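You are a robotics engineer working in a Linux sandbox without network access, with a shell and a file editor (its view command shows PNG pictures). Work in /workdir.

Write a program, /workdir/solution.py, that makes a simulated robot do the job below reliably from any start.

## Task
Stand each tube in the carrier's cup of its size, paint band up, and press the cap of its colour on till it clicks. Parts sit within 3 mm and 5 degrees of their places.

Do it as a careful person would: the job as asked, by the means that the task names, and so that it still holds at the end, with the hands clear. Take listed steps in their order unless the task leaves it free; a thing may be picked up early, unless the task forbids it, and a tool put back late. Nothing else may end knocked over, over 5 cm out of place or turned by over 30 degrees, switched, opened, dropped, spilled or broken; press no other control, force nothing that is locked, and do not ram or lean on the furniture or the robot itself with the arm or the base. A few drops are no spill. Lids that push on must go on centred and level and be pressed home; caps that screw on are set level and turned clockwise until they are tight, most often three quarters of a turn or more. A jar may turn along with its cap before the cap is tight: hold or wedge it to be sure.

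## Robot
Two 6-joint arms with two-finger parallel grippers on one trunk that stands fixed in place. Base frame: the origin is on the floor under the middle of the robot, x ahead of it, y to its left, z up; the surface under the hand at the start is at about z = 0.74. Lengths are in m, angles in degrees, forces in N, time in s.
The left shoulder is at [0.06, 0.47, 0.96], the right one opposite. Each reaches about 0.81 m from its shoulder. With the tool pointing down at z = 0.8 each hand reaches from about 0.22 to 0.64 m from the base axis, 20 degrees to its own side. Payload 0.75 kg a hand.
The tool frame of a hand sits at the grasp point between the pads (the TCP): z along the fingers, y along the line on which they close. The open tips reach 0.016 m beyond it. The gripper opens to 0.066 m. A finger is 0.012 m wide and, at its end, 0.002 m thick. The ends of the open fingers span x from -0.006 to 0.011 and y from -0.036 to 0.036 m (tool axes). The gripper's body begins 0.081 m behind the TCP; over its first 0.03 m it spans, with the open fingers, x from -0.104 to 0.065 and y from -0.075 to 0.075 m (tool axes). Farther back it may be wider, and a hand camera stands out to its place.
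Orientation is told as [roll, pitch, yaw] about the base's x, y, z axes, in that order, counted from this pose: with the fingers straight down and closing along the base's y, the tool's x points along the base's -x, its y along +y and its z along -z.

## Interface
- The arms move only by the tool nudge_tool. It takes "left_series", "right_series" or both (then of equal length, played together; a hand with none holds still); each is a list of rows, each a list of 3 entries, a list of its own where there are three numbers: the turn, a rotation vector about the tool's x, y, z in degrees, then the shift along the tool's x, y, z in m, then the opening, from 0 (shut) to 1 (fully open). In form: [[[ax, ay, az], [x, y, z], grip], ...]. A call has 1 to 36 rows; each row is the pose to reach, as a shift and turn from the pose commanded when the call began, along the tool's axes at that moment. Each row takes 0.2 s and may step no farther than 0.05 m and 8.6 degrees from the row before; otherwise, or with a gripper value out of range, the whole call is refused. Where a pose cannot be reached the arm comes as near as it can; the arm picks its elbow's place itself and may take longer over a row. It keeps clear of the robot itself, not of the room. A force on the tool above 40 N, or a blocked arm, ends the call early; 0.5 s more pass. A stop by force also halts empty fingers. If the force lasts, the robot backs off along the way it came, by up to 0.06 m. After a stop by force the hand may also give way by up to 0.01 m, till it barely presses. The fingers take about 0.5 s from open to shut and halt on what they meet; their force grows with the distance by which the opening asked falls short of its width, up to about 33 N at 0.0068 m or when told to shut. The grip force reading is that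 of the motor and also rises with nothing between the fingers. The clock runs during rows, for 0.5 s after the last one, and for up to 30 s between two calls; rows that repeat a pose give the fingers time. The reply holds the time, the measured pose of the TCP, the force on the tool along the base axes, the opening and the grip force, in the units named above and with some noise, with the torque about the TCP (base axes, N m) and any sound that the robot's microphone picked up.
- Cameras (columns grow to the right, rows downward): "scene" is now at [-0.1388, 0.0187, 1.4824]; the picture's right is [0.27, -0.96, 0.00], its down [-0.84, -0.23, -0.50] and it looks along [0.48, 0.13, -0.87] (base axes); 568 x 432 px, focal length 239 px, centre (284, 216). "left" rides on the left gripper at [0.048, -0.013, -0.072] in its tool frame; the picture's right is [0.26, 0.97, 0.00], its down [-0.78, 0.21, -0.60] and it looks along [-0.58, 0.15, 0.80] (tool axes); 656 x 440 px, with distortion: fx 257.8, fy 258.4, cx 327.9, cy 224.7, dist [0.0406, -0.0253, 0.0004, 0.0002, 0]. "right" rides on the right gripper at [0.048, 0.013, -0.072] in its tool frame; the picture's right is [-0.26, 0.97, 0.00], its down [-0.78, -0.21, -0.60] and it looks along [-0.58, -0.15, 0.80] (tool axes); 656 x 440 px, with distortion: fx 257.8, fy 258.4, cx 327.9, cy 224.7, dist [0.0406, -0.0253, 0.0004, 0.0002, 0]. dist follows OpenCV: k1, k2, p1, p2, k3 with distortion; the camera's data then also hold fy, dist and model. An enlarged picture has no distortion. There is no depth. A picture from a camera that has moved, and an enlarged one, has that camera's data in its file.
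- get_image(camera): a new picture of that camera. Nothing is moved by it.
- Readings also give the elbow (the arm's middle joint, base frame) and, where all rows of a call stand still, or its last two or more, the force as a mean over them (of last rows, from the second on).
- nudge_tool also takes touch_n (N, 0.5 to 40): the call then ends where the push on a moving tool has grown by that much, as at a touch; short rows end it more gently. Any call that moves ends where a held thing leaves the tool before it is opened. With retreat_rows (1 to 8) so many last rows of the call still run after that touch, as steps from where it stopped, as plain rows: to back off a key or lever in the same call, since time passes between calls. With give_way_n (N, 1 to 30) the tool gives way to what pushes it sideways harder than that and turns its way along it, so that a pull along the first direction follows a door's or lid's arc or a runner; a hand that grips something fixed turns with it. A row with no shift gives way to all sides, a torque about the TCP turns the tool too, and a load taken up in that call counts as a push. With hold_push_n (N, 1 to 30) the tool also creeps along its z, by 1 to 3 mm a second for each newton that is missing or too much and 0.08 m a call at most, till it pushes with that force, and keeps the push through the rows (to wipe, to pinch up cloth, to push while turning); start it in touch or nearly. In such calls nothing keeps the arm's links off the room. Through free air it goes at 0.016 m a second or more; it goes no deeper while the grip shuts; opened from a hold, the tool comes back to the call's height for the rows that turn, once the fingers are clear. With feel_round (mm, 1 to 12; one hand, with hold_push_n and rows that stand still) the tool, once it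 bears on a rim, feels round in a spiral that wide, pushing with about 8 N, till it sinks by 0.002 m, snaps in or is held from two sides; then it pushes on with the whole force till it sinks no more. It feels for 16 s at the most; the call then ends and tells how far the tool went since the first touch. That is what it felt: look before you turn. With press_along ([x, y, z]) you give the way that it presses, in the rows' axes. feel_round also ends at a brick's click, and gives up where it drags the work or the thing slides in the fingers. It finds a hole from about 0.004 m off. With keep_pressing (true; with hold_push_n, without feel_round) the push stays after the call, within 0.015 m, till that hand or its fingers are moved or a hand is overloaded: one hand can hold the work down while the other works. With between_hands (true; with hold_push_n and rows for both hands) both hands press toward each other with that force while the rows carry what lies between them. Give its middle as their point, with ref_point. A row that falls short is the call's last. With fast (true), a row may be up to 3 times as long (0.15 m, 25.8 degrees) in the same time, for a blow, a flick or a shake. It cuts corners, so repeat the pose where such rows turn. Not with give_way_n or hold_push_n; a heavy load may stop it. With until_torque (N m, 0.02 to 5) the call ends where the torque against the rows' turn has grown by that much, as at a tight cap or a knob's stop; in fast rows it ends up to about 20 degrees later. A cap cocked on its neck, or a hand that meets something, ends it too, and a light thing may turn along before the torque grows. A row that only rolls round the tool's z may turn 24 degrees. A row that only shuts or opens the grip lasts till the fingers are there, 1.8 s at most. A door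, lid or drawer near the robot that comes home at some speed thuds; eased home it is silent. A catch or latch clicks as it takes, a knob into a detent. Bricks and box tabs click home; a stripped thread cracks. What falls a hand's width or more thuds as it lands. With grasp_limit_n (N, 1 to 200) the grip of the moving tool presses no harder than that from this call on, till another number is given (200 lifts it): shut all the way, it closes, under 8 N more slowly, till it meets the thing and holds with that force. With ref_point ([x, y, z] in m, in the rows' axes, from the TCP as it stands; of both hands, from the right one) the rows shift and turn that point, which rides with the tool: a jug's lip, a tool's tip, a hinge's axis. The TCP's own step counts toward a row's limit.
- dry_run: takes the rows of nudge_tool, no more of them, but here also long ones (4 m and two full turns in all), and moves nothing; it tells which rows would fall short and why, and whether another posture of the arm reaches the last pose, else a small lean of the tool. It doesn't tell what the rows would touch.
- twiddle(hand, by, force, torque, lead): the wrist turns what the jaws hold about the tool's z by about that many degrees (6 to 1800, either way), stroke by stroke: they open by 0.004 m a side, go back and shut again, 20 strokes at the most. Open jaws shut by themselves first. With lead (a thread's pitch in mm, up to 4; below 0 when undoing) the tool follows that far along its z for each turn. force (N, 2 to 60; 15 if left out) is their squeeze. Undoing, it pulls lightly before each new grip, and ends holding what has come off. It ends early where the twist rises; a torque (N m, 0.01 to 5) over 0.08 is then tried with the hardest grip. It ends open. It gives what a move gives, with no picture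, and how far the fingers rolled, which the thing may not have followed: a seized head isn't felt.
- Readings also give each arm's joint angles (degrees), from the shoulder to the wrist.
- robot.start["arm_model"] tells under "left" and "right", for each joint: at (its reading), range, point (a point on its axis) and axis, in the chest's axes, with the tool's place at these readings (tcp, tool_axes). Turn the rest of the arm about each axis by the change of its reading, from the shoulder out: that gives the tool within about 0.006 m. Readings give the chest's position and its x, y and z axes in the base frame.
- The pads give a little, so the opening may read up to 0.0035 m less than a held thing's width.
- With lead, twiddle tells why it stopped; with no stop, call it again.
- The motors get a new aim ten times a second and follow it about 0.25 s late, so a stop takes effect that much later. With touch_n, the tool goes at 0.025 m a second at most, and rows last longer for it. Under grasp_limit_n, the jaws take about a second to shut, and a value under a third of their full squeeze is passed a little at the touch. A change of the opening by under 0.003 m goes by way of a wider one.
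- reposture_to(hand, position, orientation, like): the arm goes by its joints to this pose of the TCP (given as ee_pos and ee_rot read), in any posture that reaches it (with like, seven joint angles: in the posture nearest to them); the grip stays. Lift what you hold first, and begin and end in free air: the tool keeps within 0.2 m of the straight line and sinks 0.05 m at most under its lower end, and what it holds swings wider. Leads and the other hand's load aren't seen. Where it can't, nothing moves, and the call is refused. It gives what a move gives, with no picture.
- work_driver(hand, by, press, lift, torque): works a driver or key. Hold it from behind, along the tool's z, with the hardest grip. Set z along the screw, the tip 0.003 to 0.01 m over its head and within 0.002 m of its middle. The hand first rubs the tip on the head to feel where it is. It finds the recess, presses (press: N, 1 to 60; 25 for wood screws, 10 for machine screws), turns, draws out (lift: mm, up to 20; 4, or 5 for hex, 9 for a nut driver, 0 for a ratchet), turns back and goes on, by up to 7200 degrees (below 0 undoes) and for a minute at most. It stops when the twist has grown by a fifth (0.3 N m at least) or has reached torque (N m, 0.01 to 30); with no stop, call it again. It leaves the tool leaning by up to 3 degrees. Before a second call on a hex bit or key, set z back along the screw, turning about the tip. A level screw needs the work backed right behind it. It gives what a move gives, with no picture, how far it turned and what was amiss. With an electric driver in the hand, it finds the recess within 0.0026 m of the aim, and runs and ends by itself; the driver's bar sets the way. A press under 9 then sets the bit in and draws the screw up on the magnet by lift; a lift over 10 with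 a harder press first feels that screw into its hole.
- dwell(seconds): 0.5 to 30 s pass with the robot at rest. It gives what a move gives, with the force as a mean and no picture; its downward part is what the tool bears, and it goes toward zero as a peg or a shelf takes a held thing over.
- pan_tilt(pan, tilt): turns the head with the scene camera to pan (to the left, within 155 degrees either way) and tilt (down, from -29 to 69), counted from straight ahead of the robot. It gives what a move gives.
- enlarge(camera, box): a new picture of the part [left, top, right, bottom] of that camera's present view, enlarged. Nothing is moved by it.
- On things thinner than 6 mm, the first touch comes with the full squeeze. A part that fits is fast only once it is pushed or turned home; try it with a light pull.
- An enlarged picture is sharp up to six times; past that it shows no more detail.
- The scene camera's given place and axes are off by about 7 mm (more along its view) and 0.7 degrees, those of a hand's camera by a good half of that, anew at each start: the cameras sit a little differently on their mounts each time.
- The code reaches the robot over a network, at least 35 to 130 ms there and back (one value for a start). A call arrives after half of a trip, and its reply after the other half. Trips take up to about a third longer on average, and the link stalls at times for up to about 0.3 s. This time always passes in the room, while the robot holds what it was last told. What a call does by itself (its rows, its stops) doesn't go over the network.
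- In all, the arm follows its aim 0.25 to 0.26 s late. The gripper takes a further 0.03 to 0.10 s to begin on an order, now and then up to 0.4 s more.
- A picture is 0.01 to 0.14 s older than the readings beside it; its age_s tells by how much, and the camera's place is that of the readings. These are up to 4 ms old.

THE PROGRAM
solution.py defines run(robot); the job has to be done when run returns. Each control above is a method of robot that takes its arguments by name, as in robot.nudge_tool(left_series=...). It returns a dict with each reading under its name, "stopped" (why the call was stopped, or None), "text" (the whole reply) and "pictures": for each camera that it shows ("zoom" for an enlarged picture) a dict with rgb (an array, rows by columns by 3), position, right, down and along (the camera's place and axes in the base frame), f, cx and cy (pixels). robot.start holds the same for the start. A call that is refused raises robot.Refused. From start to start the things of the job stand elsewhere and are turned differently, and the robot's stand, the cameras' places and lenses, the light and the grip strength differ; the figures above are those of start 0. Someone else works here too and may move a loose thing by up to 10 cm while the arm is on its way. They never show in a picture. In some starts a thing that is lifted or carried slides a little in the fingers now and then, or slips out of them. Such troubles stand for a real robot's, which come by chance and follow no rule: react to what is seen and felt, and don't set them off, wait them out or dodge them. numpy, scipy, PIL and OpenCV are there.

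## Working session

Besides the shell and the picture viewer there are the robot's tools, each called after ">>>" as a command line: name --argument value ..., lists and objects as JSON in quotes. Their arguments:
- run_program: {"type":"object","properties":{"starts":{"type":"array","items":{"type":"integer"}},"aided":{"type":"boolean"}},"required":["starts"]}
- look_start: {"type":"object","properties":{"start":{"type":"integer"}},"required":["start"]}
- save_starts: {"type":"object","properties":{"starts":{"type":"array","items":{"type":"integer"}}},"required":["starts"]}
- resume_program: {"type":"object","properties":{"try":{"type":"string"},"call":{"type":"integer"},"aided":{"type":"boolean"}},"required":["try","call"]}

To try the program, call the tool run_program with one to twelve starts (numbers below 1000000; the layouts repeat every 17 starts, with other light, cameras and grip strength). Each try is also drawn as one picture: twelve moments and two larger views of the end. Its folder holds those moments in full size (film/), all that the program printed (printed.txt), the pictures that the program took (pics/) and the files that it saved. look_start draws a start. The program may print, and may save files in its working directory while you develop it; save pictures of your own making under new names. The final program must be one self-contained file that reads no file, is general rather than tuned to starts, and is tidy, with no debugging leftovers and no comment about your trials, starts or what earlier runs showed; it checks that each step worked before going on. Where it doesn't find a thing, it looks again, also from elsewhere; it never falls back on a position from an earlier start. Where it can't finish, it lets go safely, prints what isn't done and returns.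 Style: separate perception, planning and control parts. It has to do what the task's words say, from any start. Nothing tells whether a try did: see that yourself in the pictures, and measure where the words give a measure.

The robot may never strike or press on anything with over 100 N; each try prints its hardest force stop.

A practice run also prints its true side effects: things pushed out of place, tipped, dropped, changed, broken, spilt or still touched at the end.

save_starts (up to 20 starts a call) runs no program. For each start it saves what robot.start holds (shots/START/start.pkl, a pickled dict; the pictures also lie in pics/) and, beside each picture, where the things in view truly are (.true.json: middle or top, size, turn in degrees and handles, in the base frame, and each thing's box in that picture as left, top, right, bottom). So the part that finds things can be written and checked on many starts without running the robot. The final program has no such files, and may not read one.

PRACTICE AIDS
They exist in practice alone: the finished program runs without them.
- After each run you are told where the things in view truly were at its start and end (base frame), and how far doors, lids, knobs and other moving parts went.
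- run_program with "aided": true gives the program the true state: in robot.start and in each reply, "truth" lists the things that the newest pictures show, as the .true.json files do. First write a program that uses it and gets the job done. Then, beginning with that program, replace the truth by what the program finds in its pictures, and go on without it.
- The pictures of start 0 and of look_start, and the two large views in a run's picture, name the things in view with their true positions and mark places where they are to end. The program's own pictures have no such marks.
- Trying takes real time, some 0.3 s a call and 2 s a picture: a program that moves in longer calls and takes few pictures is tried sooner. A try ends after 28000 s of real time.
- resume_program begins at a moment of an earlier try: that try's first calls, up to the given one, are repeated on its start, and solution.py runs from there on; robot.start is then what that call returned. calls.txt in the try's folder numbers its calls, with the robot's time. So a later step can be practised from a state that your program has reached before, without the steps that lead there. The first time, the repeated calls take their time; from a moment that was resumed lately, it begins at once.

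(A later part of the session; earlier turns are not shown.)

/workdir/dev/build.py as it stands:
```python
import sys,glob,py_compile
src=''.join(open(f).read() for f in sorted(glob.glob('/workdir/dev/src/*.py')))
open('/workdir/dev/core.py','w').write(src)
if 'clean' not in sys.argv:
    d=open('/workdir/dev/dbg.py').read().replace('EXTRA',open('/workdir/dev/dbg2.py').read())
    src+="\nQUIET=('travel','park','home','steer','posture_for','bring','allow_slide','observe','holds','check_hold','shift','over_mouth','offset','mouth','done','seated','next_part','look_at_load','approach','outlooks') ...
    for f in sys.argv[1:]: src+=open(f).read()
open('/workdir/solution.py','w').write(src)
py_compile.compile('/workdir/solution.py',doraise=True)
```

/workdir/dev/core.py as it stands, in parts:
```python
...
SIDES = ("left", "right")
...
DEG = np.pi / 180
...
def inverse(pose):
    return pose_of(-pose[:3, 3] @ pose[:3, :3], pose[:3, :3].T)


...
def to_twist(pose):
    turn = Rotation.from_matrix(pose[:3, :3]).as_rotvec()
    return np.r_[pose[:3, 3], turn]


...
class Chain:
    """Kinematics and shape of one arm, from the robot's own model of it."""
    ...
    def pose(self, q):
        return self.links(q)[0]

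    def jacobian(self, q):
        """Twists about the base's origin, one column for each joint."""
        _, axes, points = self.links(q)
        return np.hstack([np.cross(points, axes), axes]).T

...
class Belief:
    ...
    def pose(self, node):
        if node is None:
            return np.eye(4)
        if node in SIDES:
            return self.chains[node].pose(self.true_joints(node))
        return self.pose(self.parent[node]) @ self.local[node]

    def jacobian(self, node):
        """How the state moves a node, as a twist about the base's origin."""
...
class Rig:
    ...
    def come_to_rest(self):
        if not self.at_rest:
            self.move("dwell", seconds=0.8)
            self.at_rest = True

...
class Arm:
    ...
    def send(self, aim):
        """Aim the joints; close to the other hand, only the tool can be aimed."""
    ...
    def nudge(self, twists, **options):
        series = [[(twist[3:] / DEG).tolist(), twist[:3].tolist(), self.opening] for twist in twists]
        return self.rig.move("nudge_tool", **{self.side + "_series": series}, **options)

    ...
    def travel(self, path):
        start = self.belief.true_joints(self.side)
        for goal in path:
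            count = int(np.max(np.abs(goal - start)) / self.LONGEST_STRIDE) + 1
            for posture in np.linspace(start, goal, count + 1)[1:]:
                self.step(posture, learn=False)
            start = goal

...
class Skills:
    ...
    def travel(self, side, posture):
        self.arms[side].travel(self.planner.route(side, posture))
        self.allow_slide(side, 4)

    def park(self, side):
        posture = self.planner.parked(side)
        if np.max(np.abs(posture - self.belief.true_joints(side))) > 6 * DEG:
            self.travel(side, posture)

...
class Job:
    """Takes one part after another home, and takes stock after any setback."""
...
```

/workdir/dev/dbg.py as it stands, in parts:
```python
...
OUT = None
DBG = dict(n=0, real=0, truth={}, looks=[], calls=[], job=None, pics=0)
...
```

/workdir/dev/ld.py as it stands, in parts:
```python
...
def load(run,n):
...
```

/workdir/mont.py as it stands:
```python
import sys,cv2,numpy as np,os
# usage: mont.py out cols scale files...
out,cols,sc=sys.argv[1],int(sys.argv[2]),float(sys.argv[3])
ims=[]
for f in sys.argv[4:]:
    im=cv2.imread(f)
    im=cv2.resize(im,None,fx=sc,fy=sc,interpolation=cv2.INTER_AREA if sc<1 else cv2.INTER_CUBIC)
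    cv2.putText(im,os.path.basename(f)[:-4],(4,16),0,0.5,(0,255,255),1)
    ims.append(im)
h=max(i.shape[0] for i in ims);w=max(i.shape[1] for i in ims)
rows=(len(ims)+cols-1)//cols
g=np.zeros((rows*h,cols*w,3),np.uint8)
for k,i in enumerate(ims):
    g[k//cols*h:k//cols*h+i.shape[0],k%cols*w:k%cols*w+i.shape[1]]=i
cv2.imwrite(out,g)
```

```bash
cd /workdir/dev; awk '/^250 /,/^379 /' ../runs/019_start27/out.txt | grep -E "step|offset|hover|enter" | cut -c1-150 | head -70; cat an_steps.py; cd ../runs/019_start27; python3 /workdir/mont.py /workdir/v/a.png 3 0.9 ov/26[23]*.jpg ov/32[12]_[lr]*.jpg ov/405*.jpg ov/419*.jpg ov/482*.jpg
```

```text
   => offset [ 0.7  -0.12 34.61] sd [0.73 0.65 0.83] lean 0.4 local [ 3.64 -0.05 10.99] slant 28.3 F [9.4, -4.8, 0.3] w 25.1
264 [213s cpu 30] hover left yellow cap 
      step 265 miss [ 0.55 -0.5   4.42] turn [ 0.06 -0.36  0.03] F [9.3, -5.3, -0.3]
      step 266 miss [-0.47 -0.7  -0.67] turn [-0.21  0.07 -0.  ] F [0.9, 0.4, 1.6]
   => offset [-0.15 -0.66 12.2 ] sd [0.6  0.52 0.68] lean 0.3 local [ 3.9  -0.12 11.16] slant 27.8 F [0.3, 1.0, 1.2] w 25.1
      step 271 miss [-0.89 -0.06 -0.43] turn [-0.11  0.09  0.03] F [-8.5, 4.3, -1.0]
      step 272 miss [ 1.75 -1.3   2.39] turn [-0.32 -0.32 -0.  ] F [-5.2, 2.7, 0.4]
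      step 273 miss [ 1.04 -0.7   1.89] turn [-0.19 -0.06  0.02] F [7.5, -3.7, 0.3]
      step 274 miss [-0.05  0.75 -1.34] turn [ 0.17 -0.03 -0.04] F [9.0, -4.9, -0.6]
      step 275 miss [ 1.26 -0.22  0.89] turn [-0.25 -0.41  0.01] F [-6.5, 4.4, -0.1]
   => offset [ 2.59 -0.91  5.22] sd [0.55 0.47 0.62] lean 0.7 local [ 3.94 -0.19 11.18] slant 27.3 F [-8.7, 4.3, -0.5] w 25.1
      step 280 miss [-0.18 -0.54  2.61] turn [-0.27  0.11  0.18] F [1.0, -0.9, -2.2]
   => offset [ 2.55 -1.28 32.17] sd [0.63 0.54 0.67] lean 0.6 local [ 3.88 -0.21 11.19] slant 28.2 F [0.7, -1.2, -1.7] w 25.1
284 [228s cpu 30] hover left yellow cap 
      step 285 miss [0.58 0.49 2.11] turn [-0.15 -0.31 -0.03] F [9.7, -4.6, 0.2]
      step 286 miss [ 0.26  0.42 -0.29] turn [-0.05 -0.21 -0.12] F [1.0, -0.2, 1.8]
   => offset [-0.2   0.45 11.07] sd [0.56 0.47 0.61] lean 0.3 local [ 4.23 -0.25 11.37] slant 27.5 F [1.5, -0.7, 2.1] w 25.1
      step 291 miss [-0.04 -0.65 -1.27] turn [0.23 0.19 0.01] F [-8.2, 5.2, -0.7]
      step 292 miss [-0.94 -0.78 -1.67] turn [ 0.13  0.29 -0.05] F [6.2, -4.3, -0.8]
      step 293 miss [-0.66  0.43 -0.05] turn [0.16 0.36 0.1 ] F [4.5, -2.7, -1.1]
      step 294 miss [0.68 0.41 1.15] turn [ 0.01 -0.09  0.01] F [9.7, -4.2, 0.7]
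      step 295 miss [ 0.01 -0.46  0.53] turn [-0.16 -0.12  0.02] F [8.7, -4.8, 0.2]
   => offset [ 0.03 -1.19  3.45] sd [0.55 0.46 0.63] lean 0.8 local [ 3.78 -0.27 11.32] slant 27.5 F [8.5, -5.2, 0.0] w 25.1
      step 300 miss [ 0.44 -0.55 -0.65] turn [-0.08 -0.15  0.11] F [1.2, 0.2, -1.8]
   => offset [ 0.13 -1.62 29.78] sd [0.64 0.52 0.67] lean 1.6 local [ 4.   -0.2  10.99] slant 28.8 F [4.2, -1.4, -1.6] w 25.1
304 [245s cpu 31] hover left yellow cap 
      step 305 miss [-0.13 -0.54  1.37] turn [-0.13 -0.06 -0.06] F [10.4, -5.0, 0.7]
      step 306 miss [-0.09  0.12  0.17] turn [-0.15 -0.13 -0.  ] F [1.3, 0.2, 2.3]
   => offset [ 0.68  0.12 13.33] sd [0.55 0.46 0.6 ] lean 0.5 local [ 3.95 -0.25 11.09] slant 27.9 F [0.4, -0.9, 1.5] w 25.1
      step 311 miss [-1.33  0.03 -2.79] turn [-0.04  0.01  0.03] F [-6.9, 4.3, -0.1]
      step 312 miss [-0.05  0.21 -1.58] turn [-0.2   0.45  0.2 ] F [-7.7, 4.0, -0.8]
   => offset [0.6  1.17 5.02] sd [0.53 0.43 0.57] lean 1.4 local [ 4.05 -0.28 11.07] slant 27.8 F [-7.8, 3.2, 0.3] w 25.1
      step 317 miss [ 0.15  0.66 -0.36] turn [ 0.28  0.05 -0.19] F [6.2, -2.3, -1.8]
      step 318 miss [-0.36 -2.24  2.16] turn [-0.44  0.01 -0.14] F [9.8, -5.5, 0.5]
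      step 319 miss [ 0.13 -0.72  2.62] turn [-0.26 -0.03  0.09] F [9.6, -3.8, -0.2]
   => offset [ 0.38 -0.12  4.55] sd [0.51 0.41 0.57] lean 0.8 local [ 3.97 -0.28 11.23] slant 27.4 F [8.8, -4.9, -0.3] w 25.1
323 [262s cpu 31] enter left yellow cap 
      step 324 miss [ 2.71 -0.44  3.91] turn [-0.34 -0.96 -0.05] F [-6.3, 3.1, 1.6]
      step 325 miss [ 2.81 -0.53  6.82] turn [-0.27 -0.86 -0.03] F [6.1, -3.2, 10.8]
   => offset [ 3.04 -0.68  0.73] sd [0.63 0.49 0.62] lean 2.0 local [ 3.74 -0.3  11.52] slant 29.3 F [5.9, -1.6, 11.0] w 25.1
      step 330 miss [ 0.25 -0.59  6.74] turn [-0.08 -0.29  0.16] F [-0.8, -0.2, -0.8]
   => offset [ 3.98 -1.86 37.4 ] sd [0.65 0.54 0.65] lean 2.9 local [ 3.67 -0.33 11.08] slant 30.8 F [6.6, -3.5, 0.2] w 25.1
334 [274s cpu 32] hover left yellow cap 
      step 335 miss [-0.02  0.2  -0.42] turn [-0.02  0.04  0.07] F [9.1, -3.7, 0.0]
      step 336 miss [-0.57 -0.04 -2.45] turn [-0.03  0.05 -0.11] F [0.4, 0.2, 1.8]
   => offset [-0.64 -0.06 10.08] sd [0.56 0.47 0.59] lean 0.8 local [ 4.09 -0.32 11.34] slant 30.3 F [-0.6, 1.1, 0.7] w 25.1
      step 341 miss [-0.29 -0.02 -3.62] turn [0.11 0.13 0.04] F [-7.9, 3.9, 0.1]
   => offset [0.27 0.28 5.98] sd [0.54 0.44 0.56] lean 1.2 local [ 3.76 -0.29 10.89] slant 30.2 F [-7.2, 3.7, -0.4] w 25.1
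345 [284s cpu 32] enter left yellow cap 
      step 346 miss [ 2.17 -0.29  3.26] turn [-0.2  -0.65 -0.02] F [3.6, -2.1, 8.2]
      step 347 miss [ 2.65 -0.99  6.05] turn [-0.34 -0.93  0.  ] F [3.9, -1.6, 9.2]
   => offset [ 1.5  -0.53 -0.7 ] sd [0.67 0.53 0.54] lean 5.6 local [ 4.12 -0.28 10.92] slant 35.6 F [3.8, -2.6, 8.0] w 25.1
      step 352 miss [0.02 0.4  0.91] turn [0.15 0.09 0.22] F [0.5, -0.5, -2.2]
   => offset [ 2.11 -0.6  33.67] sd [0.68 0.57 0.55] lean 7.1 local [ 4.24 -0.31 10.43] slant 37.4 F [3.7, -3.3, -1.6] w 25.1
356 [298s cpu 32] hover left yellow cap 
      step 357 miss [-1.27  0.33 -1.31] turn [ 0.32  0.24 -0.23] F [7.2, -3.1, -0.4]
      step 358 miss [-1.07 -0.28 -2.14] turn [-0.14  0.64  0.25] F [-0.4, -1.4, 0.9]
   => offset [-1.31 -0.07 11.31] sd [0.59 0.51 0.5 ] lean 2.1 local [ 4.46 -0.36  9.91] slant 37.6 F [0.0, -0.8, 1.8] w 25.1
      step 363 miss [-0.63  0.75 -0.88] turn [-0.19  0.37  0.14] F [1.5, -0.3, 1.3]
      step 364 miss [-0.36 -0.21 -0.03] turn [ 0.32 -0.26 -0.41] F [1.3, -0.2, 1.4]
   => offset [-0.5  -0.15  5.54] sd [0.55 0.46 0.45] lean 0.8 local [ 4.56 -0.37  9.6 ] slant 37.4 F [0.7, 1.1, 1.5] w 25.1
368 [311s cpu 33] enter left yellow cap 
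      step 369 miss [-0.15 -0.53  3.33] turn [ 0.11 -0.22 -0.12] F [-5.9, 2.4, 5.5]
      step 370 miss [ 2.05 -0.8   7.34] turn [-0.25 -0.82 -0.01] F [-1.4, 1.3, 6.5]
   => offset [-2.73 -0.    0.11] sd [0.69 0.76 0.56] lean 1.2 local [ 4.72 -0.39  9.5 ] slant 37.9 F [-1.9, 0.1, 5.9] w 25.1
      step 375 miss [-0.11  0.47 -0.15] turn [ 0.07 -0.07 -0.06] F [0.0, -1.3, -1.8]
   => offset [ 2.87 -0.53 30.23] sd [0.68 0.59 0.54] lean 0.5 local [ 4.94 -0.49  9.67] slant 37.4 F [0.1, 0.3, -2.0] w 25.1
import pickle,sys
from core import *
np.set_printoptions(precision=2, suppress=True, linewidth=220)
L=pickle.load(open(sys.argv[1]+'/log.pkl','rb')); a,b=int(sys.argv[2]),int(sys.argv[3])
prev={}; pa={}
for c in L['calls']:
    r=c['r']
    if 'left_joint angles' not in r: continue
    for s in SIDES:
        q=np.delete(r[s+'_joint angles'],2)
        if a<=c['n']<=b and c['name']=='reposture_to' and c['kw']['hand']==s:
            aim=np.delete(c['kw']['like'],2)
            print(c['n'],s[0],'daim',aim-pa.get(s,aim),'dq',q-prev[s],'q-aim',q-aim)
        elif a<=c['n']<=b and c['name'] in('dwell',) and np.abs(q-prev[s]).max()>0.05: print(c['n'],s[0],'   creep',q-prev[s])
        if c['name']=='reposture_to' and c['kw']['hand']==s: pa[s]=np.delete(c['kw']['like'],2)
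        prev[s]=q
```

View /workdir/v/a.png

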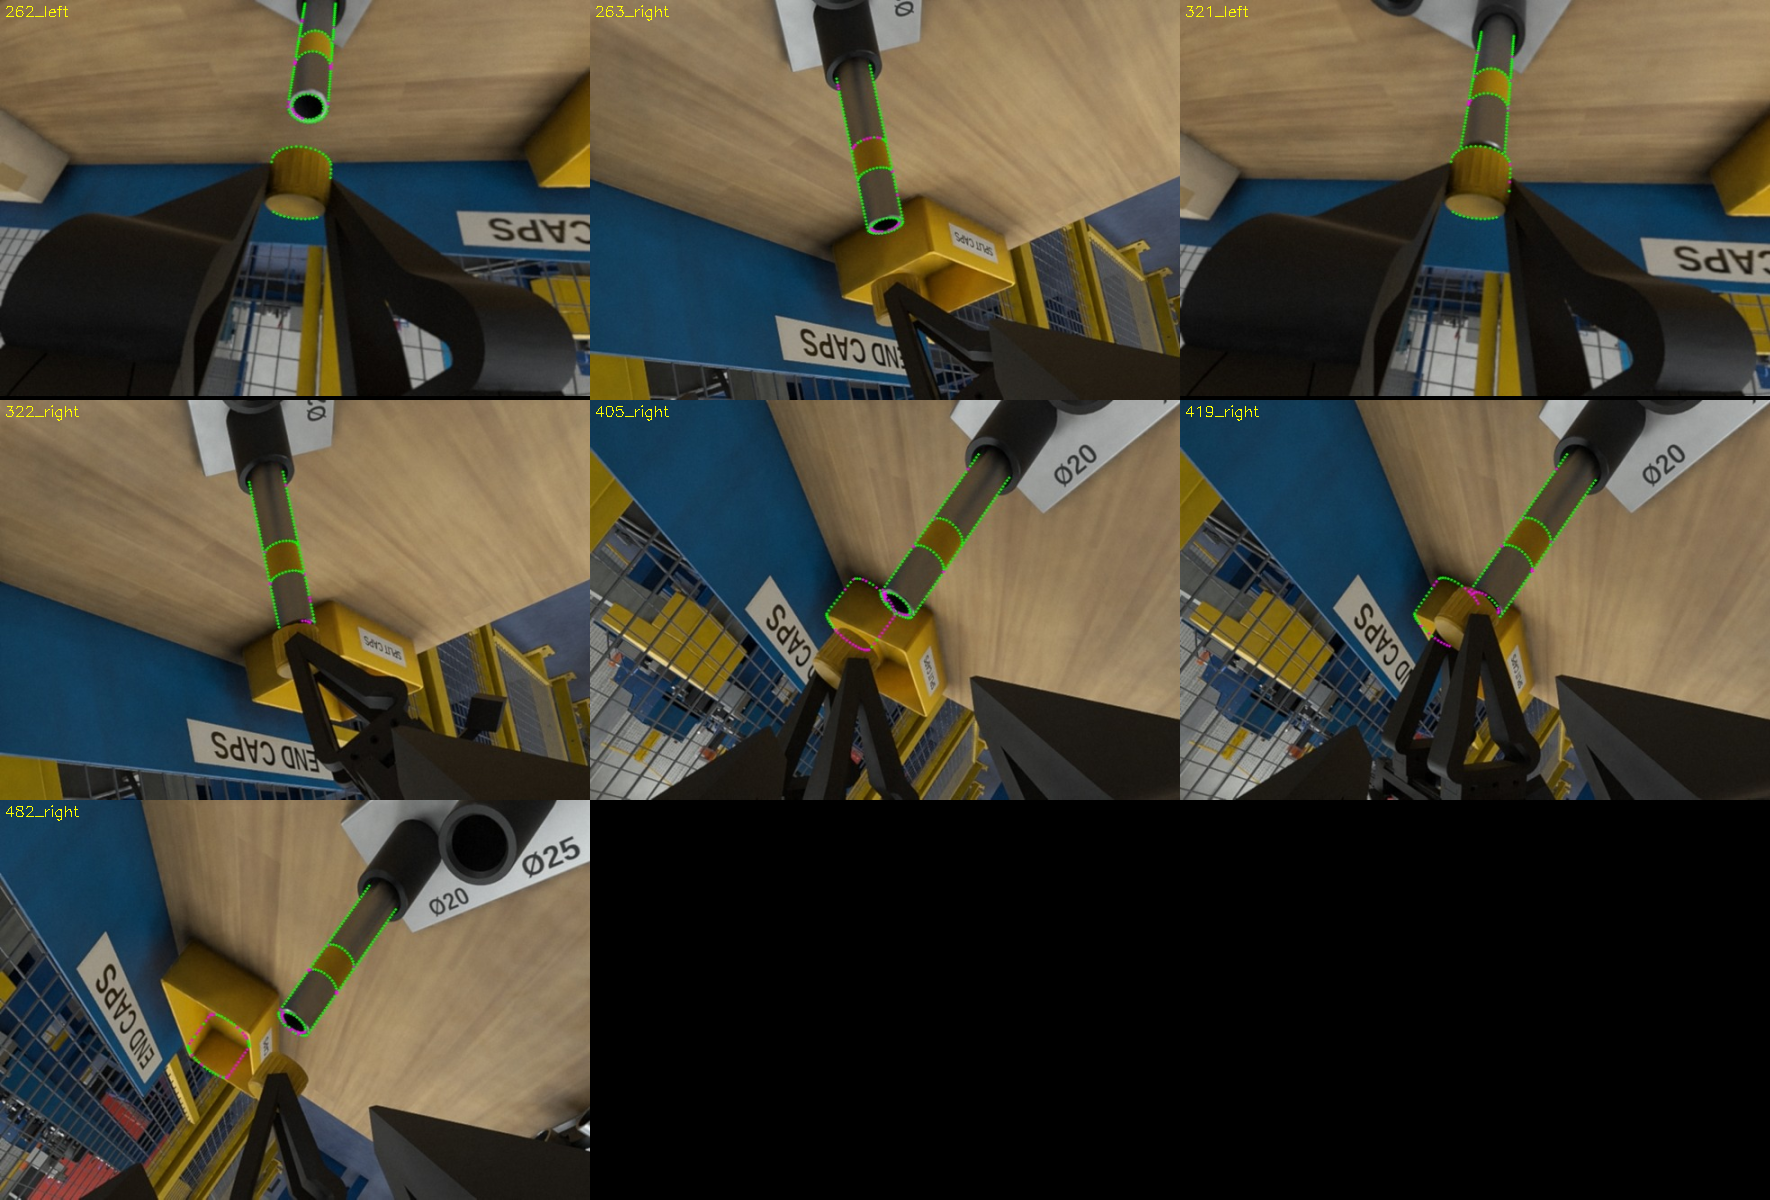

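```bash
cd /workdir/dev; python3 an_steps.py ../runs/019_start27 255 372 | cut -c1-200; python3 - <<'E'
import pickle
L=pickle.load(open('/workdir/runs/019_start27/log.pkl','rb'))
c=[c for c in L['calls'] if c['n']==324][0]; print(c['kw'],{k:v for k,v in c['r'].items() if k.startswith('left') or k in('time','stopped')}, [k for k in c['r']])
E
```

```text
255 l daim [ -5.68   0.5   -6.28   3.37  -2.34 -21.84] dq [ -5.7   0.5  -6.5   3.5  -2.3 -21.9] q-aim [-0.11  0.62  0.95 -0.11  0.11  0.45]
256 l daim [ -5.68   0.51  -6.27   3.37  -2.33 -21.85] dq [ -5.7   1.3  -7.9   3.3  -1.4 -21.8] q-aim [-0.13  1.41 -0.67 -0.18  1.04  0.49]
257 l daim [  0.56  -5.72  18.08  -0.44 -13.36   0.99] dq [  0.4  -4.3  18.    0.  -13.4   0.2] q-aim [-0.29  2.84 -0.75  0.26  1.   -0.3 ]
258 r daim [ 17.75  16.66 -17.42  10.8  -13.15 -14.96] dq [ 17.4  16.2 -16.7  10.6 -12.7 -14.5] q-aim [-0.24  0.21  1.1  -0.39  0.45  0.55]
259 r daim [ 17.31  16.07 -16.98  10.82 -13.   -14.86] dq [ 17.4  16.2 -16.8  11.1 -13.  -15.4] q-aim [-0.15  0.34  1.29 -0.11  0.45  0.01]
260 r daim [ 17.31  16.1  -16.98  10.8  -12.98 -14.86] dq [ 17.8  16.1 -16.8  10.5 -13.2 -14.5] q-aim [ 0.34  0.34  1.47 -0.41  0.23  0.37]
261 l    creep [0.  0.  0.1 0.  0.  0. ]
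261 r    creep [ 0.   0.2 -0.3  0.  -0.1  0. ]
265 l daim [-0.61  0.    1.77  0.62 -1.69  0.  ] dq [ 0.1 -0.1  1.8  0.  -1.8  0.1] q-aim [ 0.41  2.54 -0.32 -0.36  0.69 -0.2 ]
266 l daim [-0.05  2.04  1.75  0.11 -1.7   0.  ] dq [-0.1  0.1  2.2  0.4 -2.1  0. ] q-aim [ 0.36  0.6   0.13 -0.07  0.29 -0.2 ]
267 l    creep [ 0.   0.   0.1  0.  -0.1  0. ]
267 r    creep [ 0.   0.   0.   0.   0.  -0.1]
271 l daim [ 0.    0.8  -1.81  0.    1.    0.  ] dq [ 0.   0.6 -0.6  0.   0.6  0. ] q-aim [ 0.36  0.4   1.44 -0.07 -0.22 -0.2 ]
272 l daim [ 0.    0.19  0.    0.   -0.85  0.  ] dq [-0.1  0.5 -0.9  0.  -0.1  0. ] q-aim [ 0.26  0.71  0.54 -0.07  0.54 -0.2 ]
273 l daim [ 0.   -1.87  1.63 -0.34 -0.36  0.  ] dq [0.  0.  0.3 0.  0.  0. ] q-aim [ 0.26  2.58 -0.79  0.27  0.9  -0.2 ]
274 l daim [ 0.   -0.14  0.56 -0.11 -0.42  0.  ] dq [ 0.  -0.2  1.3 -0.3 -0.9  0. ] q-aim [ 0.26  2.53 -0.05  0.08  0.43 -0.2 ]
275 l daim [ 0.    1.9  -1.46  0.4   0.    0.  ] dq [ 0.  -0.1  0.   0.2 -0.4  0. ] q-aim [ 0.26  0.52  1.41 -0.12  0.03 -0.2 ]
276 l    creep [ 0.   0.1 -0.3  0.   0.   0. ]
280 l daim [ 0.   -2.12 -4.22  0.    4.25  0.  ] dq [ 0.  -0.2 -4.6  0.3  4.6  0. ] q-aim [ 0.26  2.55  0.73  0.18  0.38 -0.2 ]
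281 l    creep [ 0.   0.  -0.2  0.   0.2  0. ]
285 l daim [ 0.59 -0.07  2.6  -0.3  -1.09  0.  ] dq [ 0.  -0.4  2.2 -0.3 -1.5  0. ] q-aim [-0.32  2.22  0.12  0.18  0.16 -0.2 ]
286 l daim [ 0.04  1.95  1.32  0.   -1.32  0.  ] dq [ 0.   0.1  1.8  0.  -1.7  0. ] q-aim [-0.37  0.37  0.6   0.18 -0.22 -0.2 ]
287 l    creep [ 0.   0.   0.4  0.  -0.3  0. ]
291 l daim [ 0.    1.14 -2.2   0.44  1.09  0.  ] dq [ 0.1  1.7 -2.9  0.   2.3  0. ] q-aim [-0.27  0.93  0.31 -0.26  0.69 -0.2 ]
292 l daim [-0.71 -1.87  1.16  0.   -0.39  0.  ] dq [ 0.  -0.2  1.   0.1 -0.8  0. ] q-aim [ 0.44  2.6   0.15 -0.16  0.28 -0.2 ]
293 l daim [-0.07 -0.12  0.38  0.   -0.46  0.  ] dq [-0.1 -0.1  0.   0.   0.1  0. ] q-aim [ 0.41  2.62 -0.24 -0.16  0.85 -0.2 ]
294 l daim [ 0.   -0.09  0.43  0.   -0.58  0.  ] dq [ 0.  -0.1  0.3 -0.1 -0.7  0. ] q-aim [ 0.41  2.61 -0.37 -0.26  0.72 -0.2 ]
295 l daim [ 0.78  0.    0.34  0.   -0.28  0.  ] dq [ 0.  -0.1  0.7  0.1 -0.6  0.1] q-aim [-0.37  2.51 -0.01 -0.16  0.4  -0.1 ]
296 l    creep [ 0.1 -0.1  0.   0.   0.   0. ]
300 l daim [ 0.   -0.26 -5.08  0.    4.53  0.  ] dq [ 0.   0.  -4.4  0.   4.3  0. ] q-aim [-0.27  2.67  0.67 -0.16  0.16 -0.1 ]
301 l    creep [ 0.  -0.2 -0.1  0.   0.   0. ]
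305 l daim [-0.77 -1.28  4.59  0.   -3.66  0.  ] dq [-0.1 -1.2  3.9  0.  -3.3  0. ] q-aim [ 0.4   2.55 -0.12 -0.16  0.52 -0.1 ]
306 l daim [ 0.    1.94  1.5   0.   -1.53  0.  ] dq [ 0.  -0.1  2.   0.  -2.   0. ] q-aim [ 0.4   0.51  0.38 -0.16  0.05 -0.1 ]
307 l    creep [ 0.   0.   0.1  0.  -0.1  0. ]
311 l daim [ 0.74  1.29 -2.3   0.    1.58  0.  ] dq [ 0.   0.9 -0.8  0.   1.   0.1] q-aim [-0.35  0.12  1.98 -0.16 -0.63  0.  ]
312 l daim [-0.75  0.29 -0.29  0.    0.01  0.  ] dq [-0.1  0.8 -1.3  0.3  0.8  0. ] q-aim [0.31 0.63 0.98 0.14 0.16 0.  ]
313 l    creep [-0.1  0.3 -0.6 -0.2  0.4  0. ]
317 l daim [ 0.77 -1.99  0.95 -0.5  -0.36  0.  ] dq [ 0.2 -0.2  0.5 -0.4 -0.4  0. ] q-aim [-0.36  2.72 -0.08  0.05  0.52  0.  ]
318 l daim [ 0.   -0.08  0.34  0.5  -0.36  0.  ] dq [ 0.1 -0.1  0.1  0.7 -0.3 -0.1] q-aim [-0.26  2.71 -0.31  0.24  0.59 -0.1 ]
319 l daim [-0.72  0.    0.4  -0.24 -0.3   0.  ] dq [-0.1  0.   0.2 -0.2 -0.1  0. ] q-aim [ 0.37  2.71 -0.52  0.28  0.78 -0.1 ]
320 l    creep [-0.1 -0.1  0.1  0.   0.   0. ]
324 l daim [ 0.7   2.71 -1.66 -0.13  0.    0.  ] dq [ 0.1  0.4  0.  -0.3 -0.8  0. ] q-aim [-0.33  0.29  1.24  0.11 -0.02 -0.1 ]
325 l daim [0.02 0.21 2.18 0.   0.   0.  ] dq [ 0.   0.1 -0.2  0.   0.1  0. ] q-aim [-0.35  0.18 -1.14  0.11  0.08 -0.1 ]
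326 l    creep [ 0.   0.   0.1  0.  -0.1  0. ]
330 l daim [ 0.   -2.54 -7.32  0.    5.14  0.  ] dq [ 0.  -0.1 -6.2 -0.1  6.   0. ] q-aim [-0.35  2.62  0.08  0.01  0.84 -0.1 ]
331 l    creep [ 0.1  0.  -0.3  0.1 -0.1  0. ]
335 l daim [ 0.08 -3.91 11.12 -0.45 -8.75  0.62] dq [ 0.  -4.1 11.3 -0.4 -9.1  0.6] q-aim [-0.33  2.43 -0.04  0.16  0.39 -0.12]
336 l daim [ 0.    2.17  1.25  0.   -1.44  0.  ] dq [ 0.   0.1  1.8  0.  -1.8  0. ] q-aim [-0.33  0.36  0.51  0.16  0.03 -0.12]
337 l    creep [ 0.   0.1  0.1  0.  -0.1  0. ]
341 l daim [-0.7   0.73 -1.45  0.    0.68  0.  ] dq [ 0.   0.9 -1.1  0.   0.7  0. ] q-aim [ 0.36  0.63  0.97  0.16 -0.05 -0.12]
342 l    creep [-0.1  0.  -0.1  0.   0.1  0. ]
342 r    creep [ 0.   0.   0.   0.  -0.1  0. ]
346 l daim [ 0.    0.37  1.67  0.   -1.43  0.  ] dq [ 0.   0.2  0.8 -0.1 -1.6  0.1] q-aim [ 0.26  0.46 -0.    0.06 -0.12 -0.02]
347 l daim [ 0.66  0.17  0.68  0.   -0.46  0.  ] dq [ 0.1  0.   0.4 -0.1 -0.7  0.1] q-aim [-0.3   0.28 -0.29 -0.04 -0.36  0.08]
348 l    creep [ 0.   0.   0.1  0.1 -0.1  0. ]
352 l daim [ 0.   -2.96 -5.17  0.    4.28  0.  ] dq [ 0.  -0.7 -4.5 -0.1  5.3  0. ] q-aim [-0.3   2.55  0.48 -0.04  0.56  0.08]
353 l    creep [ 0.   0.  -0.5  0.1  0.2  0. ]
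353 r    creep [-0.1  0.   0.   0.   0.   0. ]
357 l daim [  0.3   -5.54  14.99  -1.96 -14.56   2.  ] dq [  0.3  -5.8  15.3  -1.9 -15.1   1.5] q-aim [-0.3   2.29  0.29  0.13  0.23 -0.42]
358 l daim [-0.68  2.25  0.91  0.35 -1.34  0.  ] dq [ 0.   0.7  0.5  0.5 -1.   0.2] q-aim [ 0.38  0.74 -0.12  0.27  0.57 -0.22]
359 l    creep [-0.1  0.   0.   0.   0.   0. ]
363 l daim [ 0.71  0.    0.64 -0.86 -1.16  0.51] dq [ 0.   0.   0.8 -0.6 -1.2  0.4] q-aim [-0.43  0.74  0.03  0.53  0.53 -0.34]
364 l daim [ 0.1   0.31  0.21 -0.44 -0.51  0.36] dq [ 0.2  0.1  0.4 -0.8 -0.9  0.1] q-aim [-0.33  0.54  0.23  0.17  0.14 -0.6 ]
365 l    creep [ 0.1  0.   0.1 -0.1  0.   0. ]
369 l daim [-0.78  0.69  0.    0.67 -0.56 -1.17] dq [-0.1  0.5 -0.1  0.5 -0.2 -0.4] q-aim [ 0.44  0.35  0.23 -0.1   0.5   0.17]
370 l daim [-0.07  0.38  0.52  0.19 -0.73  0.  ] dq [-0.1  0.1  0.1  0.1 -0.9  0. ] q-aim [ 0.42  0.07 -0.19 -0.19  0.33  0.17]
371 l    creep [ 0.   0.   0.   0.  -0.1  0. ]
371 r    creep [ 0.   0.  -0.1  0.   0.   0. ]
{'hand': 'left', 'position': [0.6579376462493295, 0.16687261809501555, 0.9129305198220214], 'orientation': [0.4658279773563646, -28.84854487999511, -23.369871232101037], 'like': [27.629557284059565, 52.50689379866745, 0.0, 38.956436523546806, -2.913993752985111, 59.81763908919324, 5.199828069059591]} {'stopped': None, 'time': 300.7, 'left_ee_pos': [0.6562, 0.1725, 0.9014], 'left_ee_rot': [0.5, -27.5, -23.0], 'left_contact_force': [-6.3, 3.1, 1.6], 'left_moment': [-0.02, 0.09, 0.04], 'left_gripper_width': 0.0251, 'left_grip_force': 21.5, 'left_joint angles': [27.3, 52.8, 0.0, 40.2, -2.8, 59.8, 5.1], 'left_elbow': [0.3039, 0.344, 1.0942]} ['stopped', 'time', 'left_ee_pos', 'left_ee_rot', 'left_contact_force', 'left_moment', 'left_gripper_width', 'left_grip_force', 'left_joint angles',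 'left_elbow', 'right_ee_pos', 'right_ee_rot', 'right_contact_force', 'right_moment', 'right_gripper_width', 'right_grip_force', 'right_joint angles', 'right_elbow', 'chest position', 'chest axes', 'head pan, tilt', 'truth']
```

```bash
cd /workdir/dev; cat e4.py | head -60; cat e8.py; for r in 005_start0 006_start0 007_start0 008_start0 009_start0 010_start0 011_start0; do echo $r $(awk '{print $3}' ../runs/$r/calls.txt | cut -d'(' -f1 | sort | uniq -c | tr '\n' ' ' | cut -c1-200); done; head -3 ../runs/005_start0/calls.txt | cut -c1-200
```

```text
def run(robot):
    c=Fine(robot); h='left'
    c.head(0,50)
    c.travel('right',[0.3,-0.3,1.0],tool_R(20,0))
    cup=c.cups()[1]
    T=np.array(c.truth('red')['centre']); g=0.015
    th=75; Rg=tool_R(0,-(90-th)); pg=T+[g,0,0]
    c.travel(h,pg+[0,0,0.08],Rg)
    c.still(h,grip=0.65)
    c.call('get_image',camera=h)
    c.settle(h,pg+[0,0,0.04],Rg); c.settle(h,pg,Rg); c.rep(h,'at tube','red')
    c.call('get_image',camera=h)
    c.still(h,5,grip=0); c.rep(h,'gripped','red')
    p,R=c.true(h)
    c.glide(h,p+[0,0,0.12],R); c.call('get_image',camera=h); c.rep(h,'lifted','red')
    Rp=tool_R(-35,th); L=0.065+g
    c.travel(h,cup+[0,0,L+0.05],Rp); c.call('get_image',camera=h);c.call('get_image',camera='scene'); c.rep(h,'above','red')
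    c.travel('right',cup+[0.02,-0.15,0.1],tool_R(90,25))
    for off in ([0,0,0],[.002,0,0],[0,.002,0],[-.002,0,0],[0,-.002,0],[.0035,0,0],[0,0,0]):
        c.settle(h,cup+off+[0,0,L+0.012],Rp); c.rep(h,'hover %s cup %s'%(off,cup.round(4)),'red')
        c.zoom('scene',cup+[0,0,0.03]); c.zoom('right',cup+[0,0,0.01],3)
        c.glide(h,cup+off+[0,0,L-0.042],Rp,step=0.004,touch_n=10); c.rep(h,'down','red')
        c.zoom('right',cup+[0,0,0.01],3)
    c.call('get_image',camera=h)
    c.still(h,3,grip=0.7); c.rep(h,'released','red')
    p,R=c.true(h)
    c.glide(h,p-R[:,2]*0.05+[0,0,0.04],R); c.rep(h,'back','red','tube carrier')
    c.travel(h,[0.3,0.3,1.0],tool_R(-20,0))
    h='right'
    c.travel(h,[0.3,-0.2,0.95],tool_R(20,0))
    K=np.array(c.truth('end cap',1)['centre']); K[2]=0.757
    Rg=tool_R(25,25)
    c.travel(h,K+[0,0,0.07],Rg); c.settle(h,K+[0,0,0.03],Rg); c.call('get_image',camera=h); c.settle(h,K,Rg); c.rep(h,'at cap')
    c.call('get_image',camera=h)
    c.still(h,5,grip=0); c.rep(h,'gripped',('end cap',1))
    p,R=c.true(h)
    c.glide(h,p+[0,0,0.17],R); c.call('get_image',camera=h); c.rep(h,'lifted',('end cap',1))
    p,R=c.true(h)
    c.travel(h,[0.35,-0.1,1.1],tool_R(50,115)); c.travel('left',[0.38,0.08,1.0],tool_R(-95,80)); c.call('get_image',camera='left'); c.zoom('left',[0.35,-0.1,1.1],4)
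    c.travel('left',[0.3,0.3,1.0],tool_R(-20,0))
    c.travel(h,cup+[0,0,0.16],tool_R(55,25)); c.call('get_image',camera='scene'); c.rep(h,'above',('end cap',1),'red')
    c.save()
def run(robot):
    c=Fine(robot); h='left'
    c.head(0,50)
    c.jgo('right',[0.3,-0.3,1.0],tool_R(20,0))
    for name,idx,dia in (('green',3,.035),('red',1,.025)):
        cup=c.cups()[idx]
        T=np.array(c.truth(name)['centre']); g=0.015
        th=75; Rg=tool_R(0,-(90-th)); pg=T+[g,0,0]
        Rp=tool_R(-45,th); L=0.065+g
        c.jgo(h,pg+[0,0,0.15],Rg)
        c.still(h,grip=(dia+0.016)/0.066)
        c.settle(h,pg+[0,0,0.04],Rg,2); c.settle(h,pg,Rg,2)
        c.still(h,5,grip=0); c.rep(h,'gripped',name)
        p,R=c.true(h)
        c.glide(h,p+[0,0,0.2],R)
        c.jgo(h,cup+[0,0,L+0.12],Rp)
        def look(tag):
            c.call('get_image',camera='scene'); c.rep(h,tag,name,'tube carrier')
        for off in ([.004,0,0],[0,.004,0],[-.004,0,0],[0,-.004,0],[0,0,0]):
            cup=c.cups()[idx]
            c.settle(h,cup+off+[0,0,L+0.03],Rp,1)
            c.settle(h,cup+off+[0,0,L+0.008],Rp); look('hover %s cup %s'%(off,cup.round(4)))
            c.glide(h,cup+off+[0,0,L-0.012],Rp,step=0.004,touch_n=5); look('down')
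            t=c.last['time']
            c.still(h,3,hold_push_n=10,feel_round=6,press_along=(c.true(h)[1].T@-UP).tolist()); look('felt %.1f s'%(c.last['time']-t))
            p,R=c.true(h)
            if off!=[0,0,0]: c.glide(h,p+[0,0,0.06],R)
        c.glide(h,p,R)
        c.still(h,3,grip=(dia+0.016)/0.066); c.rep(h,'released',name)
        p,R=c.true(h)
        c.glide(h,p-R[:,2]*0.07+[0,0,0.08],R); look('back')
    c.jgo(h,[0.3,0.3,1.05],tool_R(-20,0))
    c.save()
005_start0 95 s
006_start0 52 s
007_start0 54 s
008_start0 109 s
009_start0 417 s
010_start0 137 s
011_start0 155 s
1 1.3 s pan_tilt
2 1.4 s get_image
3 3.4 s reposture_to
```

```bash
cd /workdir/dev; cat > an_tau.py <<'E'
import pickle,sys
from core import *
np.set_printoptions(precision=2, suppress=True, linewidth=220, sign=' ', floatmode='fixed')
run=sys.argv[1]
L=pickle.load(open(run+'/log.pkl','rb')); a,b=int(sys.argv[2]),int(sys.argv[3]); s=sys.argv[4]
st=pickle.load(open('/workdir/shots/%d/start.pkl'%(int(run.split('start')[-1])%17),'rb')); ch=Chain(s,st)
prev=None; aim=None
for c in L['calls']:
    r=c['r']
    if 'left_joint angles' not in r: continue
    q=np.delete(r[s+'_joint angles'],2)
    if c['name']=='reposture_to' and c['kw']['hand']==s: aim=np.delete(c['kw']['like'],2); mine=True
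    else: mine=c['name']=='dwell'
    if a<=c['n']<=b and mine:
        T=ch.pose(q*DEG); F=np.array(r.get(s+'_mean force',r[s+'_contact_force'])); M=np.array(r[s+'_moment'])
        tau=ch.jacobian(q*DEG).T@np.r_[F,M+np.cross(T[:3,3],F)]
        print(c['n'],c['name'][:3],'dq',(q-prev)[[0,1,2,4]],'q-aim',(q-aim)[[0,1,2,4]],'tau',tau[[0,1,2,4]], 'tip mm',(T[:3,3]-ch.pose(aim*DEG)[:3,3])*1000)
    prev=q
E
python3 an_tau.py ../runs/019_start27 261 323 left
```

```text
261 dwe dq [ 0.00  0.00  0.10  0.00] q-aim [-0.29  2.64 -0.35  0.80] tau [-0.10 -0.51 -1.89 -1.82] tip mm [ -0.57   3.27 -29.55]
265 rep dq [ 0.10 -0.10  1.80 -1.80] q-aim [ 0.41  2.54 -0.32  0.69] tau [ 0.39 -0.12 -1.74 -1.81] tip mm [ -3.45  -2.34 -28.34]
266 rep dq [-0.10  0.10  2.20 -2.10] q-aim [ 0.36  0.60  0.13  0.29] tau [-0.47 -1.03 -0.69 -0.20] tip mm [-3.34 -2.76 -8.30]
267 dwe dq [ 0.00  0.00  0.10 -0.10] q-aim [ 0.36  0.60  0.23  0.19] tau [ 0.16 -0.83 -0.57 -0.17] tip mm [-3.37 -2.75 -8.82]
271 rep dq [ 0.00  0.60 -0.60  0.60] q-aim [ 0.36  0.40  1.44 -0.22] tau [ 0.02  1.10  2.17  1.73] tip mm [ -5.63  -1.63 -14.13]
272 rep dq [-0.10  0.50 -0.90 -0.10] q-aim [ 0.26  0.71  0.54  0.54] tau [-0.03  0.15  1.06  1.11] tip mm [ -4.75  -0.73 -12.86]
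273 rep dq [ 0.00  0.00  0.30  0.00] q-aim [ 0.26  2.58 -0.79  0.90] tau [-0.02 -0.64 -1.71 -1.51] tip mm [ -3.50  -2.46 -26.09]
274 rep dq [ 0.00 -0.20  1.30 -0.90] q-aim [ 0.26  2.53 -0.05  0.43] tau [ 0.28 -0.15 -1.74 -1.72] tip mm [ -4.17  -1.52 -29.66]
275 rep dq [ 0.00 -0.10  0.00 -0.40] q-aim [ 0.26  0.52  1.41  0.03] tau [-0.62  0.50  1.56  1.38] tip mm [ -5.81  -0.07 -15.79]
276 dwe dq [ 0.00  0.10 -0.30  0.00] q-aim [ 0.26  0.62  1.11  0.03] tau [-0.04  1.05  2.02  1.59] tip mm [ -4.99  -0.49 -14.90]
280 rep dq [ 0.00 -0.20 -4.60  4.60] q-aim [ 0.26  2.55  0.73  0.38] tau [ 0.24  1.37  0.59 -0.08] tip mm [ -4.86  -1.56 -35.39]
281 dwe dq [ 0.00  0.00 -0.20  0.20] q-aim [ 0.26  2.55  0.53  0.58] tau [-0.01  1.39  0.62 -0.05] tip mm [ -4.88  -1.54 -34.35]
285 rep dq [ 0.00 -0.40  2.20 -1.50] q-aim [-0.32  2.22  0.12  0.16] tau [-0.21 -0.53 -2.00 -1.92] tip mm [ -0.12   3.67 -26.92]
286 rep dq [ 0.00  0.10  1.80 -1.70] q-aim [-0.37  0.37  0.60 -0.22] tau [-0.22 -1.16 -0.81 -0.26] tip mm [ 0.26  4.00 -8.13]
287 dwe dq [ 0.00  0.00  0.40 -0.30] q-aim [-0.37  0.37  1.00 -0.52] tau [-0.08 -0.99 -0.77 -0.31] tip mm [ -0.11   4.16 -10.38]
291 rep dq [ 0.10  1.70 -2.90  2.30] q-aim [-0.27  0.93  0.31  0.69] tau [-0.57  0.91  2.01  1.73] tip mm [ -1.63   5.28 -13.95]
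292 rep dq [ 0.00 -0.20  1.00 -0.80] q-aim [ 0.44  2.60  0.15  0.28] tau [ 0.71  0.03 -1.19 -1.35] tip mm [ -4.88  -2.73 -31.57]
293 rep dq [-0.10 -0.10  0.00  0.10] q-aim [ 0.41  2.62 -0.24  0.85] tau [ 0.28  0.39 -0.62 -0.90] tip mm [ -5.15  -2.12 -30.09]
294 rep dq [ 0.00 -0.10  0.30 -0.70] q-aim [ 0.41  2.61 -0.37  0.72] tau [-0.30 -1.00 -2.24 -1.90] tip mm [ -4.30  -2.23 -28.92]
295 rep dq [ 0.00 -0.10  0.70 -0.60] q-aim [-0.37  2.51 -0.01  0.40] tau [ 0.24 -0.63 -1.92 -1.71] tip mm [ -0.54   5.69 -29.69]
296 dwe dq [ 0.10 -0.10  0.00  0.00] q-aim [-0.27  2.41 -0.01  0.40] tau [-0.09 -0.42 -1.78 -1.67] tip mm [ -0.97   4.60 -28.53]
300 rep dq [ 0.00  0.00 -4.40  4.30] q-aim [-0.27  2.67  0.67  0.16] tau [-0.46  1.13  0.50 -0.04] tip mm [ -1.05   4.65 -35.87]
301 dwe dq [ 0.00 -0.20 -0.10  0.00] q-aim [-0.27  2.47  0.57  0.16] tau [ 0.11  0.80 -0.15 -0.60] tip mm [ -0.69   4.46 -32.87]
305 rep dq [-0.10 -1.20  3.90 -3.30] q-aim [ 0.40  2.55 -0.12  0.52] tau [-0.10 -0.83 -2.29 -2.03] tip mm [ -3.80  -2.64 -29.66]
306 rep dq [ 0.00 -0.10  2.00 -2.00] q-aim [ 0.40  0.51  0.38  0.05] tau [-0.47 -1.49 -1.02 -0.32] tip mm [-3.41 -2.89 -8.61]
307 dwe dq [ 0.00  0.00  0.10 -0.10] q-aim [ 0.40  0.51  0.48 -0.05] tau [ 0.10 -1.18 -0.74 -0.16] tip mm [-3.44 -2.88 -9.14]
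311 rep dq [ 0.00  0.90 -0.80  1.00] q-aim [-0.35  0.12  1.98 -0.63] tau [-0.46  0.49  1.59  1.44] tip mm [ -2.09   6.08 -13.94]
312 rep dq [-0.10  0.80 -1.30  0.80] q-aim [ 0.31  0.63  0.98  0.16] tau [-0.09  0.97  1.92  1.58] tip mm [ -5.52  -1.70 -14.32]
313 dwe dq [-0.10  0.30 -0.60  0.40] q-aim [ 0.21  0.93  0.38  0.56] tau [-0.08  0.99  2.00  1.66] tip mm [ -4.31  -0.30 -14.32]
317 rep dq [ 0.20 -0.20  0.50 -0.40] q-aim [-0.36  2.72 -0.08  0.52] tau [-0.44  0.74 -0.64 -1.09] tip mm [ -1.08   5.11 -31.97]
318 rep dq [ 0.10 -0.10  0.10 -0.30] q-aim [-0.26  2.71 -0.31  0.59] tau [ 0.28 -0.89 -2.27 -1.98] tip mm [ -1.36   3.27 -30.29]
319 rep dq [-0.10  0.00  0.20 -0.10] q-aim [ 0.37  2.71 -0.52  0.78] tau [-0.60 -0.36 -1.81 -1.72] tip mm [ -4.68  -3.29 -29.19]
320 dwe dq [-0.10 -0.10  0.10  0.00] q-aim [ 0.27  2.61 -0.42  0.78] tau [ 0.26 -0.45 -1.94 -1.83] tip mm [ -4.37  -2.15 -28.72]
```

```bash
cd /workdir/dev; cat > x1.py <<'E'

def run(robot):
    global OUT
    DBG['t0'] = time.time(); OUT = open('out.txt', 'w')
    job = Job(robot); rig = job.rig; b = job.belief
    for s in SIDES: job.skills.park(s)
    arm = rig.arms['left']; ch = arm.chain; rnd = np.random.default_rng(1); rec = []
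    def by_nudge(aim, rows=3, hold=2):
        back = inverse(ch.pose(arm.aim))
        tw = [to_twist(back @ ch.pose(q)) for q in np.linspace(arm.aim, aim, rows + 1)[1:]]
        arm.nudge(tw + [tw[-1]] * hold); arm.aim = aim
    for base in (np.array([27, 50, 40, -3, 60, 5.]), np.array([35, 25, 85, 30, 45, -20.])):
        base = base * DEG
        job.skills.travel('left', base)
        for method in ('rep', 'nudge'):
            for k in range(10):
                goal = base + rnd.normal(size=6) * 0.6 * DEG
                way = np.array([1, 1, 1, 1, -1, 1])
                arm.send(goal - way * np.array([2, 4, 3.5, 2, 3, 2]) * DEG)
                for j, back in enumerate((0.8, 0.4, 0)):
                    aim = goal - way * back * DEG
                    (arm.send if method == 'rep' else by_nudge)(aim)
                    q0 = arm.q.copy()
                    if j == 2: rig.come_to_rest()
                    rec.append((base, method, j, aim, q0, arm.q.copy()))
    pickle.dump(rec, open('rec.pkl', 'wb'))
E
python3 build.py x1.py
```

```text
(no output)
```

>>> run_program --starts '[27]' --aided true

```text
start 27: the program ran to its end; ended at 253 s after 213 calls; force stops 0; side effects: none; picture: runs/020_start27/film.png
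truly, at the start (base frame, m): tube carrier middle [0.593, 0.089, 0.763], turned -123.0 degrees; yellow banded tube middle [0.39, 0.392, 0.766], turned -90.0 degrees; red banded tube middle [0.39, 0.264, 0.77], turned -90.0 degrees; blue banded tube middle [0.39, 0.456, 0.773], turned -90.0 degrees; green banded tube middle [0.39, 0.328, 0.777], turned -90.0 degrees; end cap middle [0.537, -0.099, 0.75], turned 8.0 degrees; end cap middle [0.594, -0.122, 0.75], turned 144.0 degrees; end cap middle [0.302, -0.261, 0.75], turned -74.0 degrees; end cap middle [0.424, -0.139, 0.75], turned -101.0 degrees
truly, at the end (base frame, m): tube carrier middle [0.593, 0.089, 0.763], turned -123.0 degrees; yellow banded tube middle [0.39, 0.392, 0.766], turned -90.0 degrees; red banded tube middle [0.39, 0.264, 0.77], turned -90.0 degrees; blue banded tube middle [0.39, 0.456, 0.773], turned -90.0 degrees; green banded tube middle [0.39, 0.328, 0.777], turned -90.0 degrees; end cap middle [0.537, -0.099, 0.75], turned 8.0 degrees; end cap middle [0.594, -0.122, 0.75], turned 144.0 degrees; end cap middle [0.302, -0.261, 0.75], turned -74.0 degrees; end cap middle [0.424, -0.139, 0.75], turned -101.0 degrees
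```

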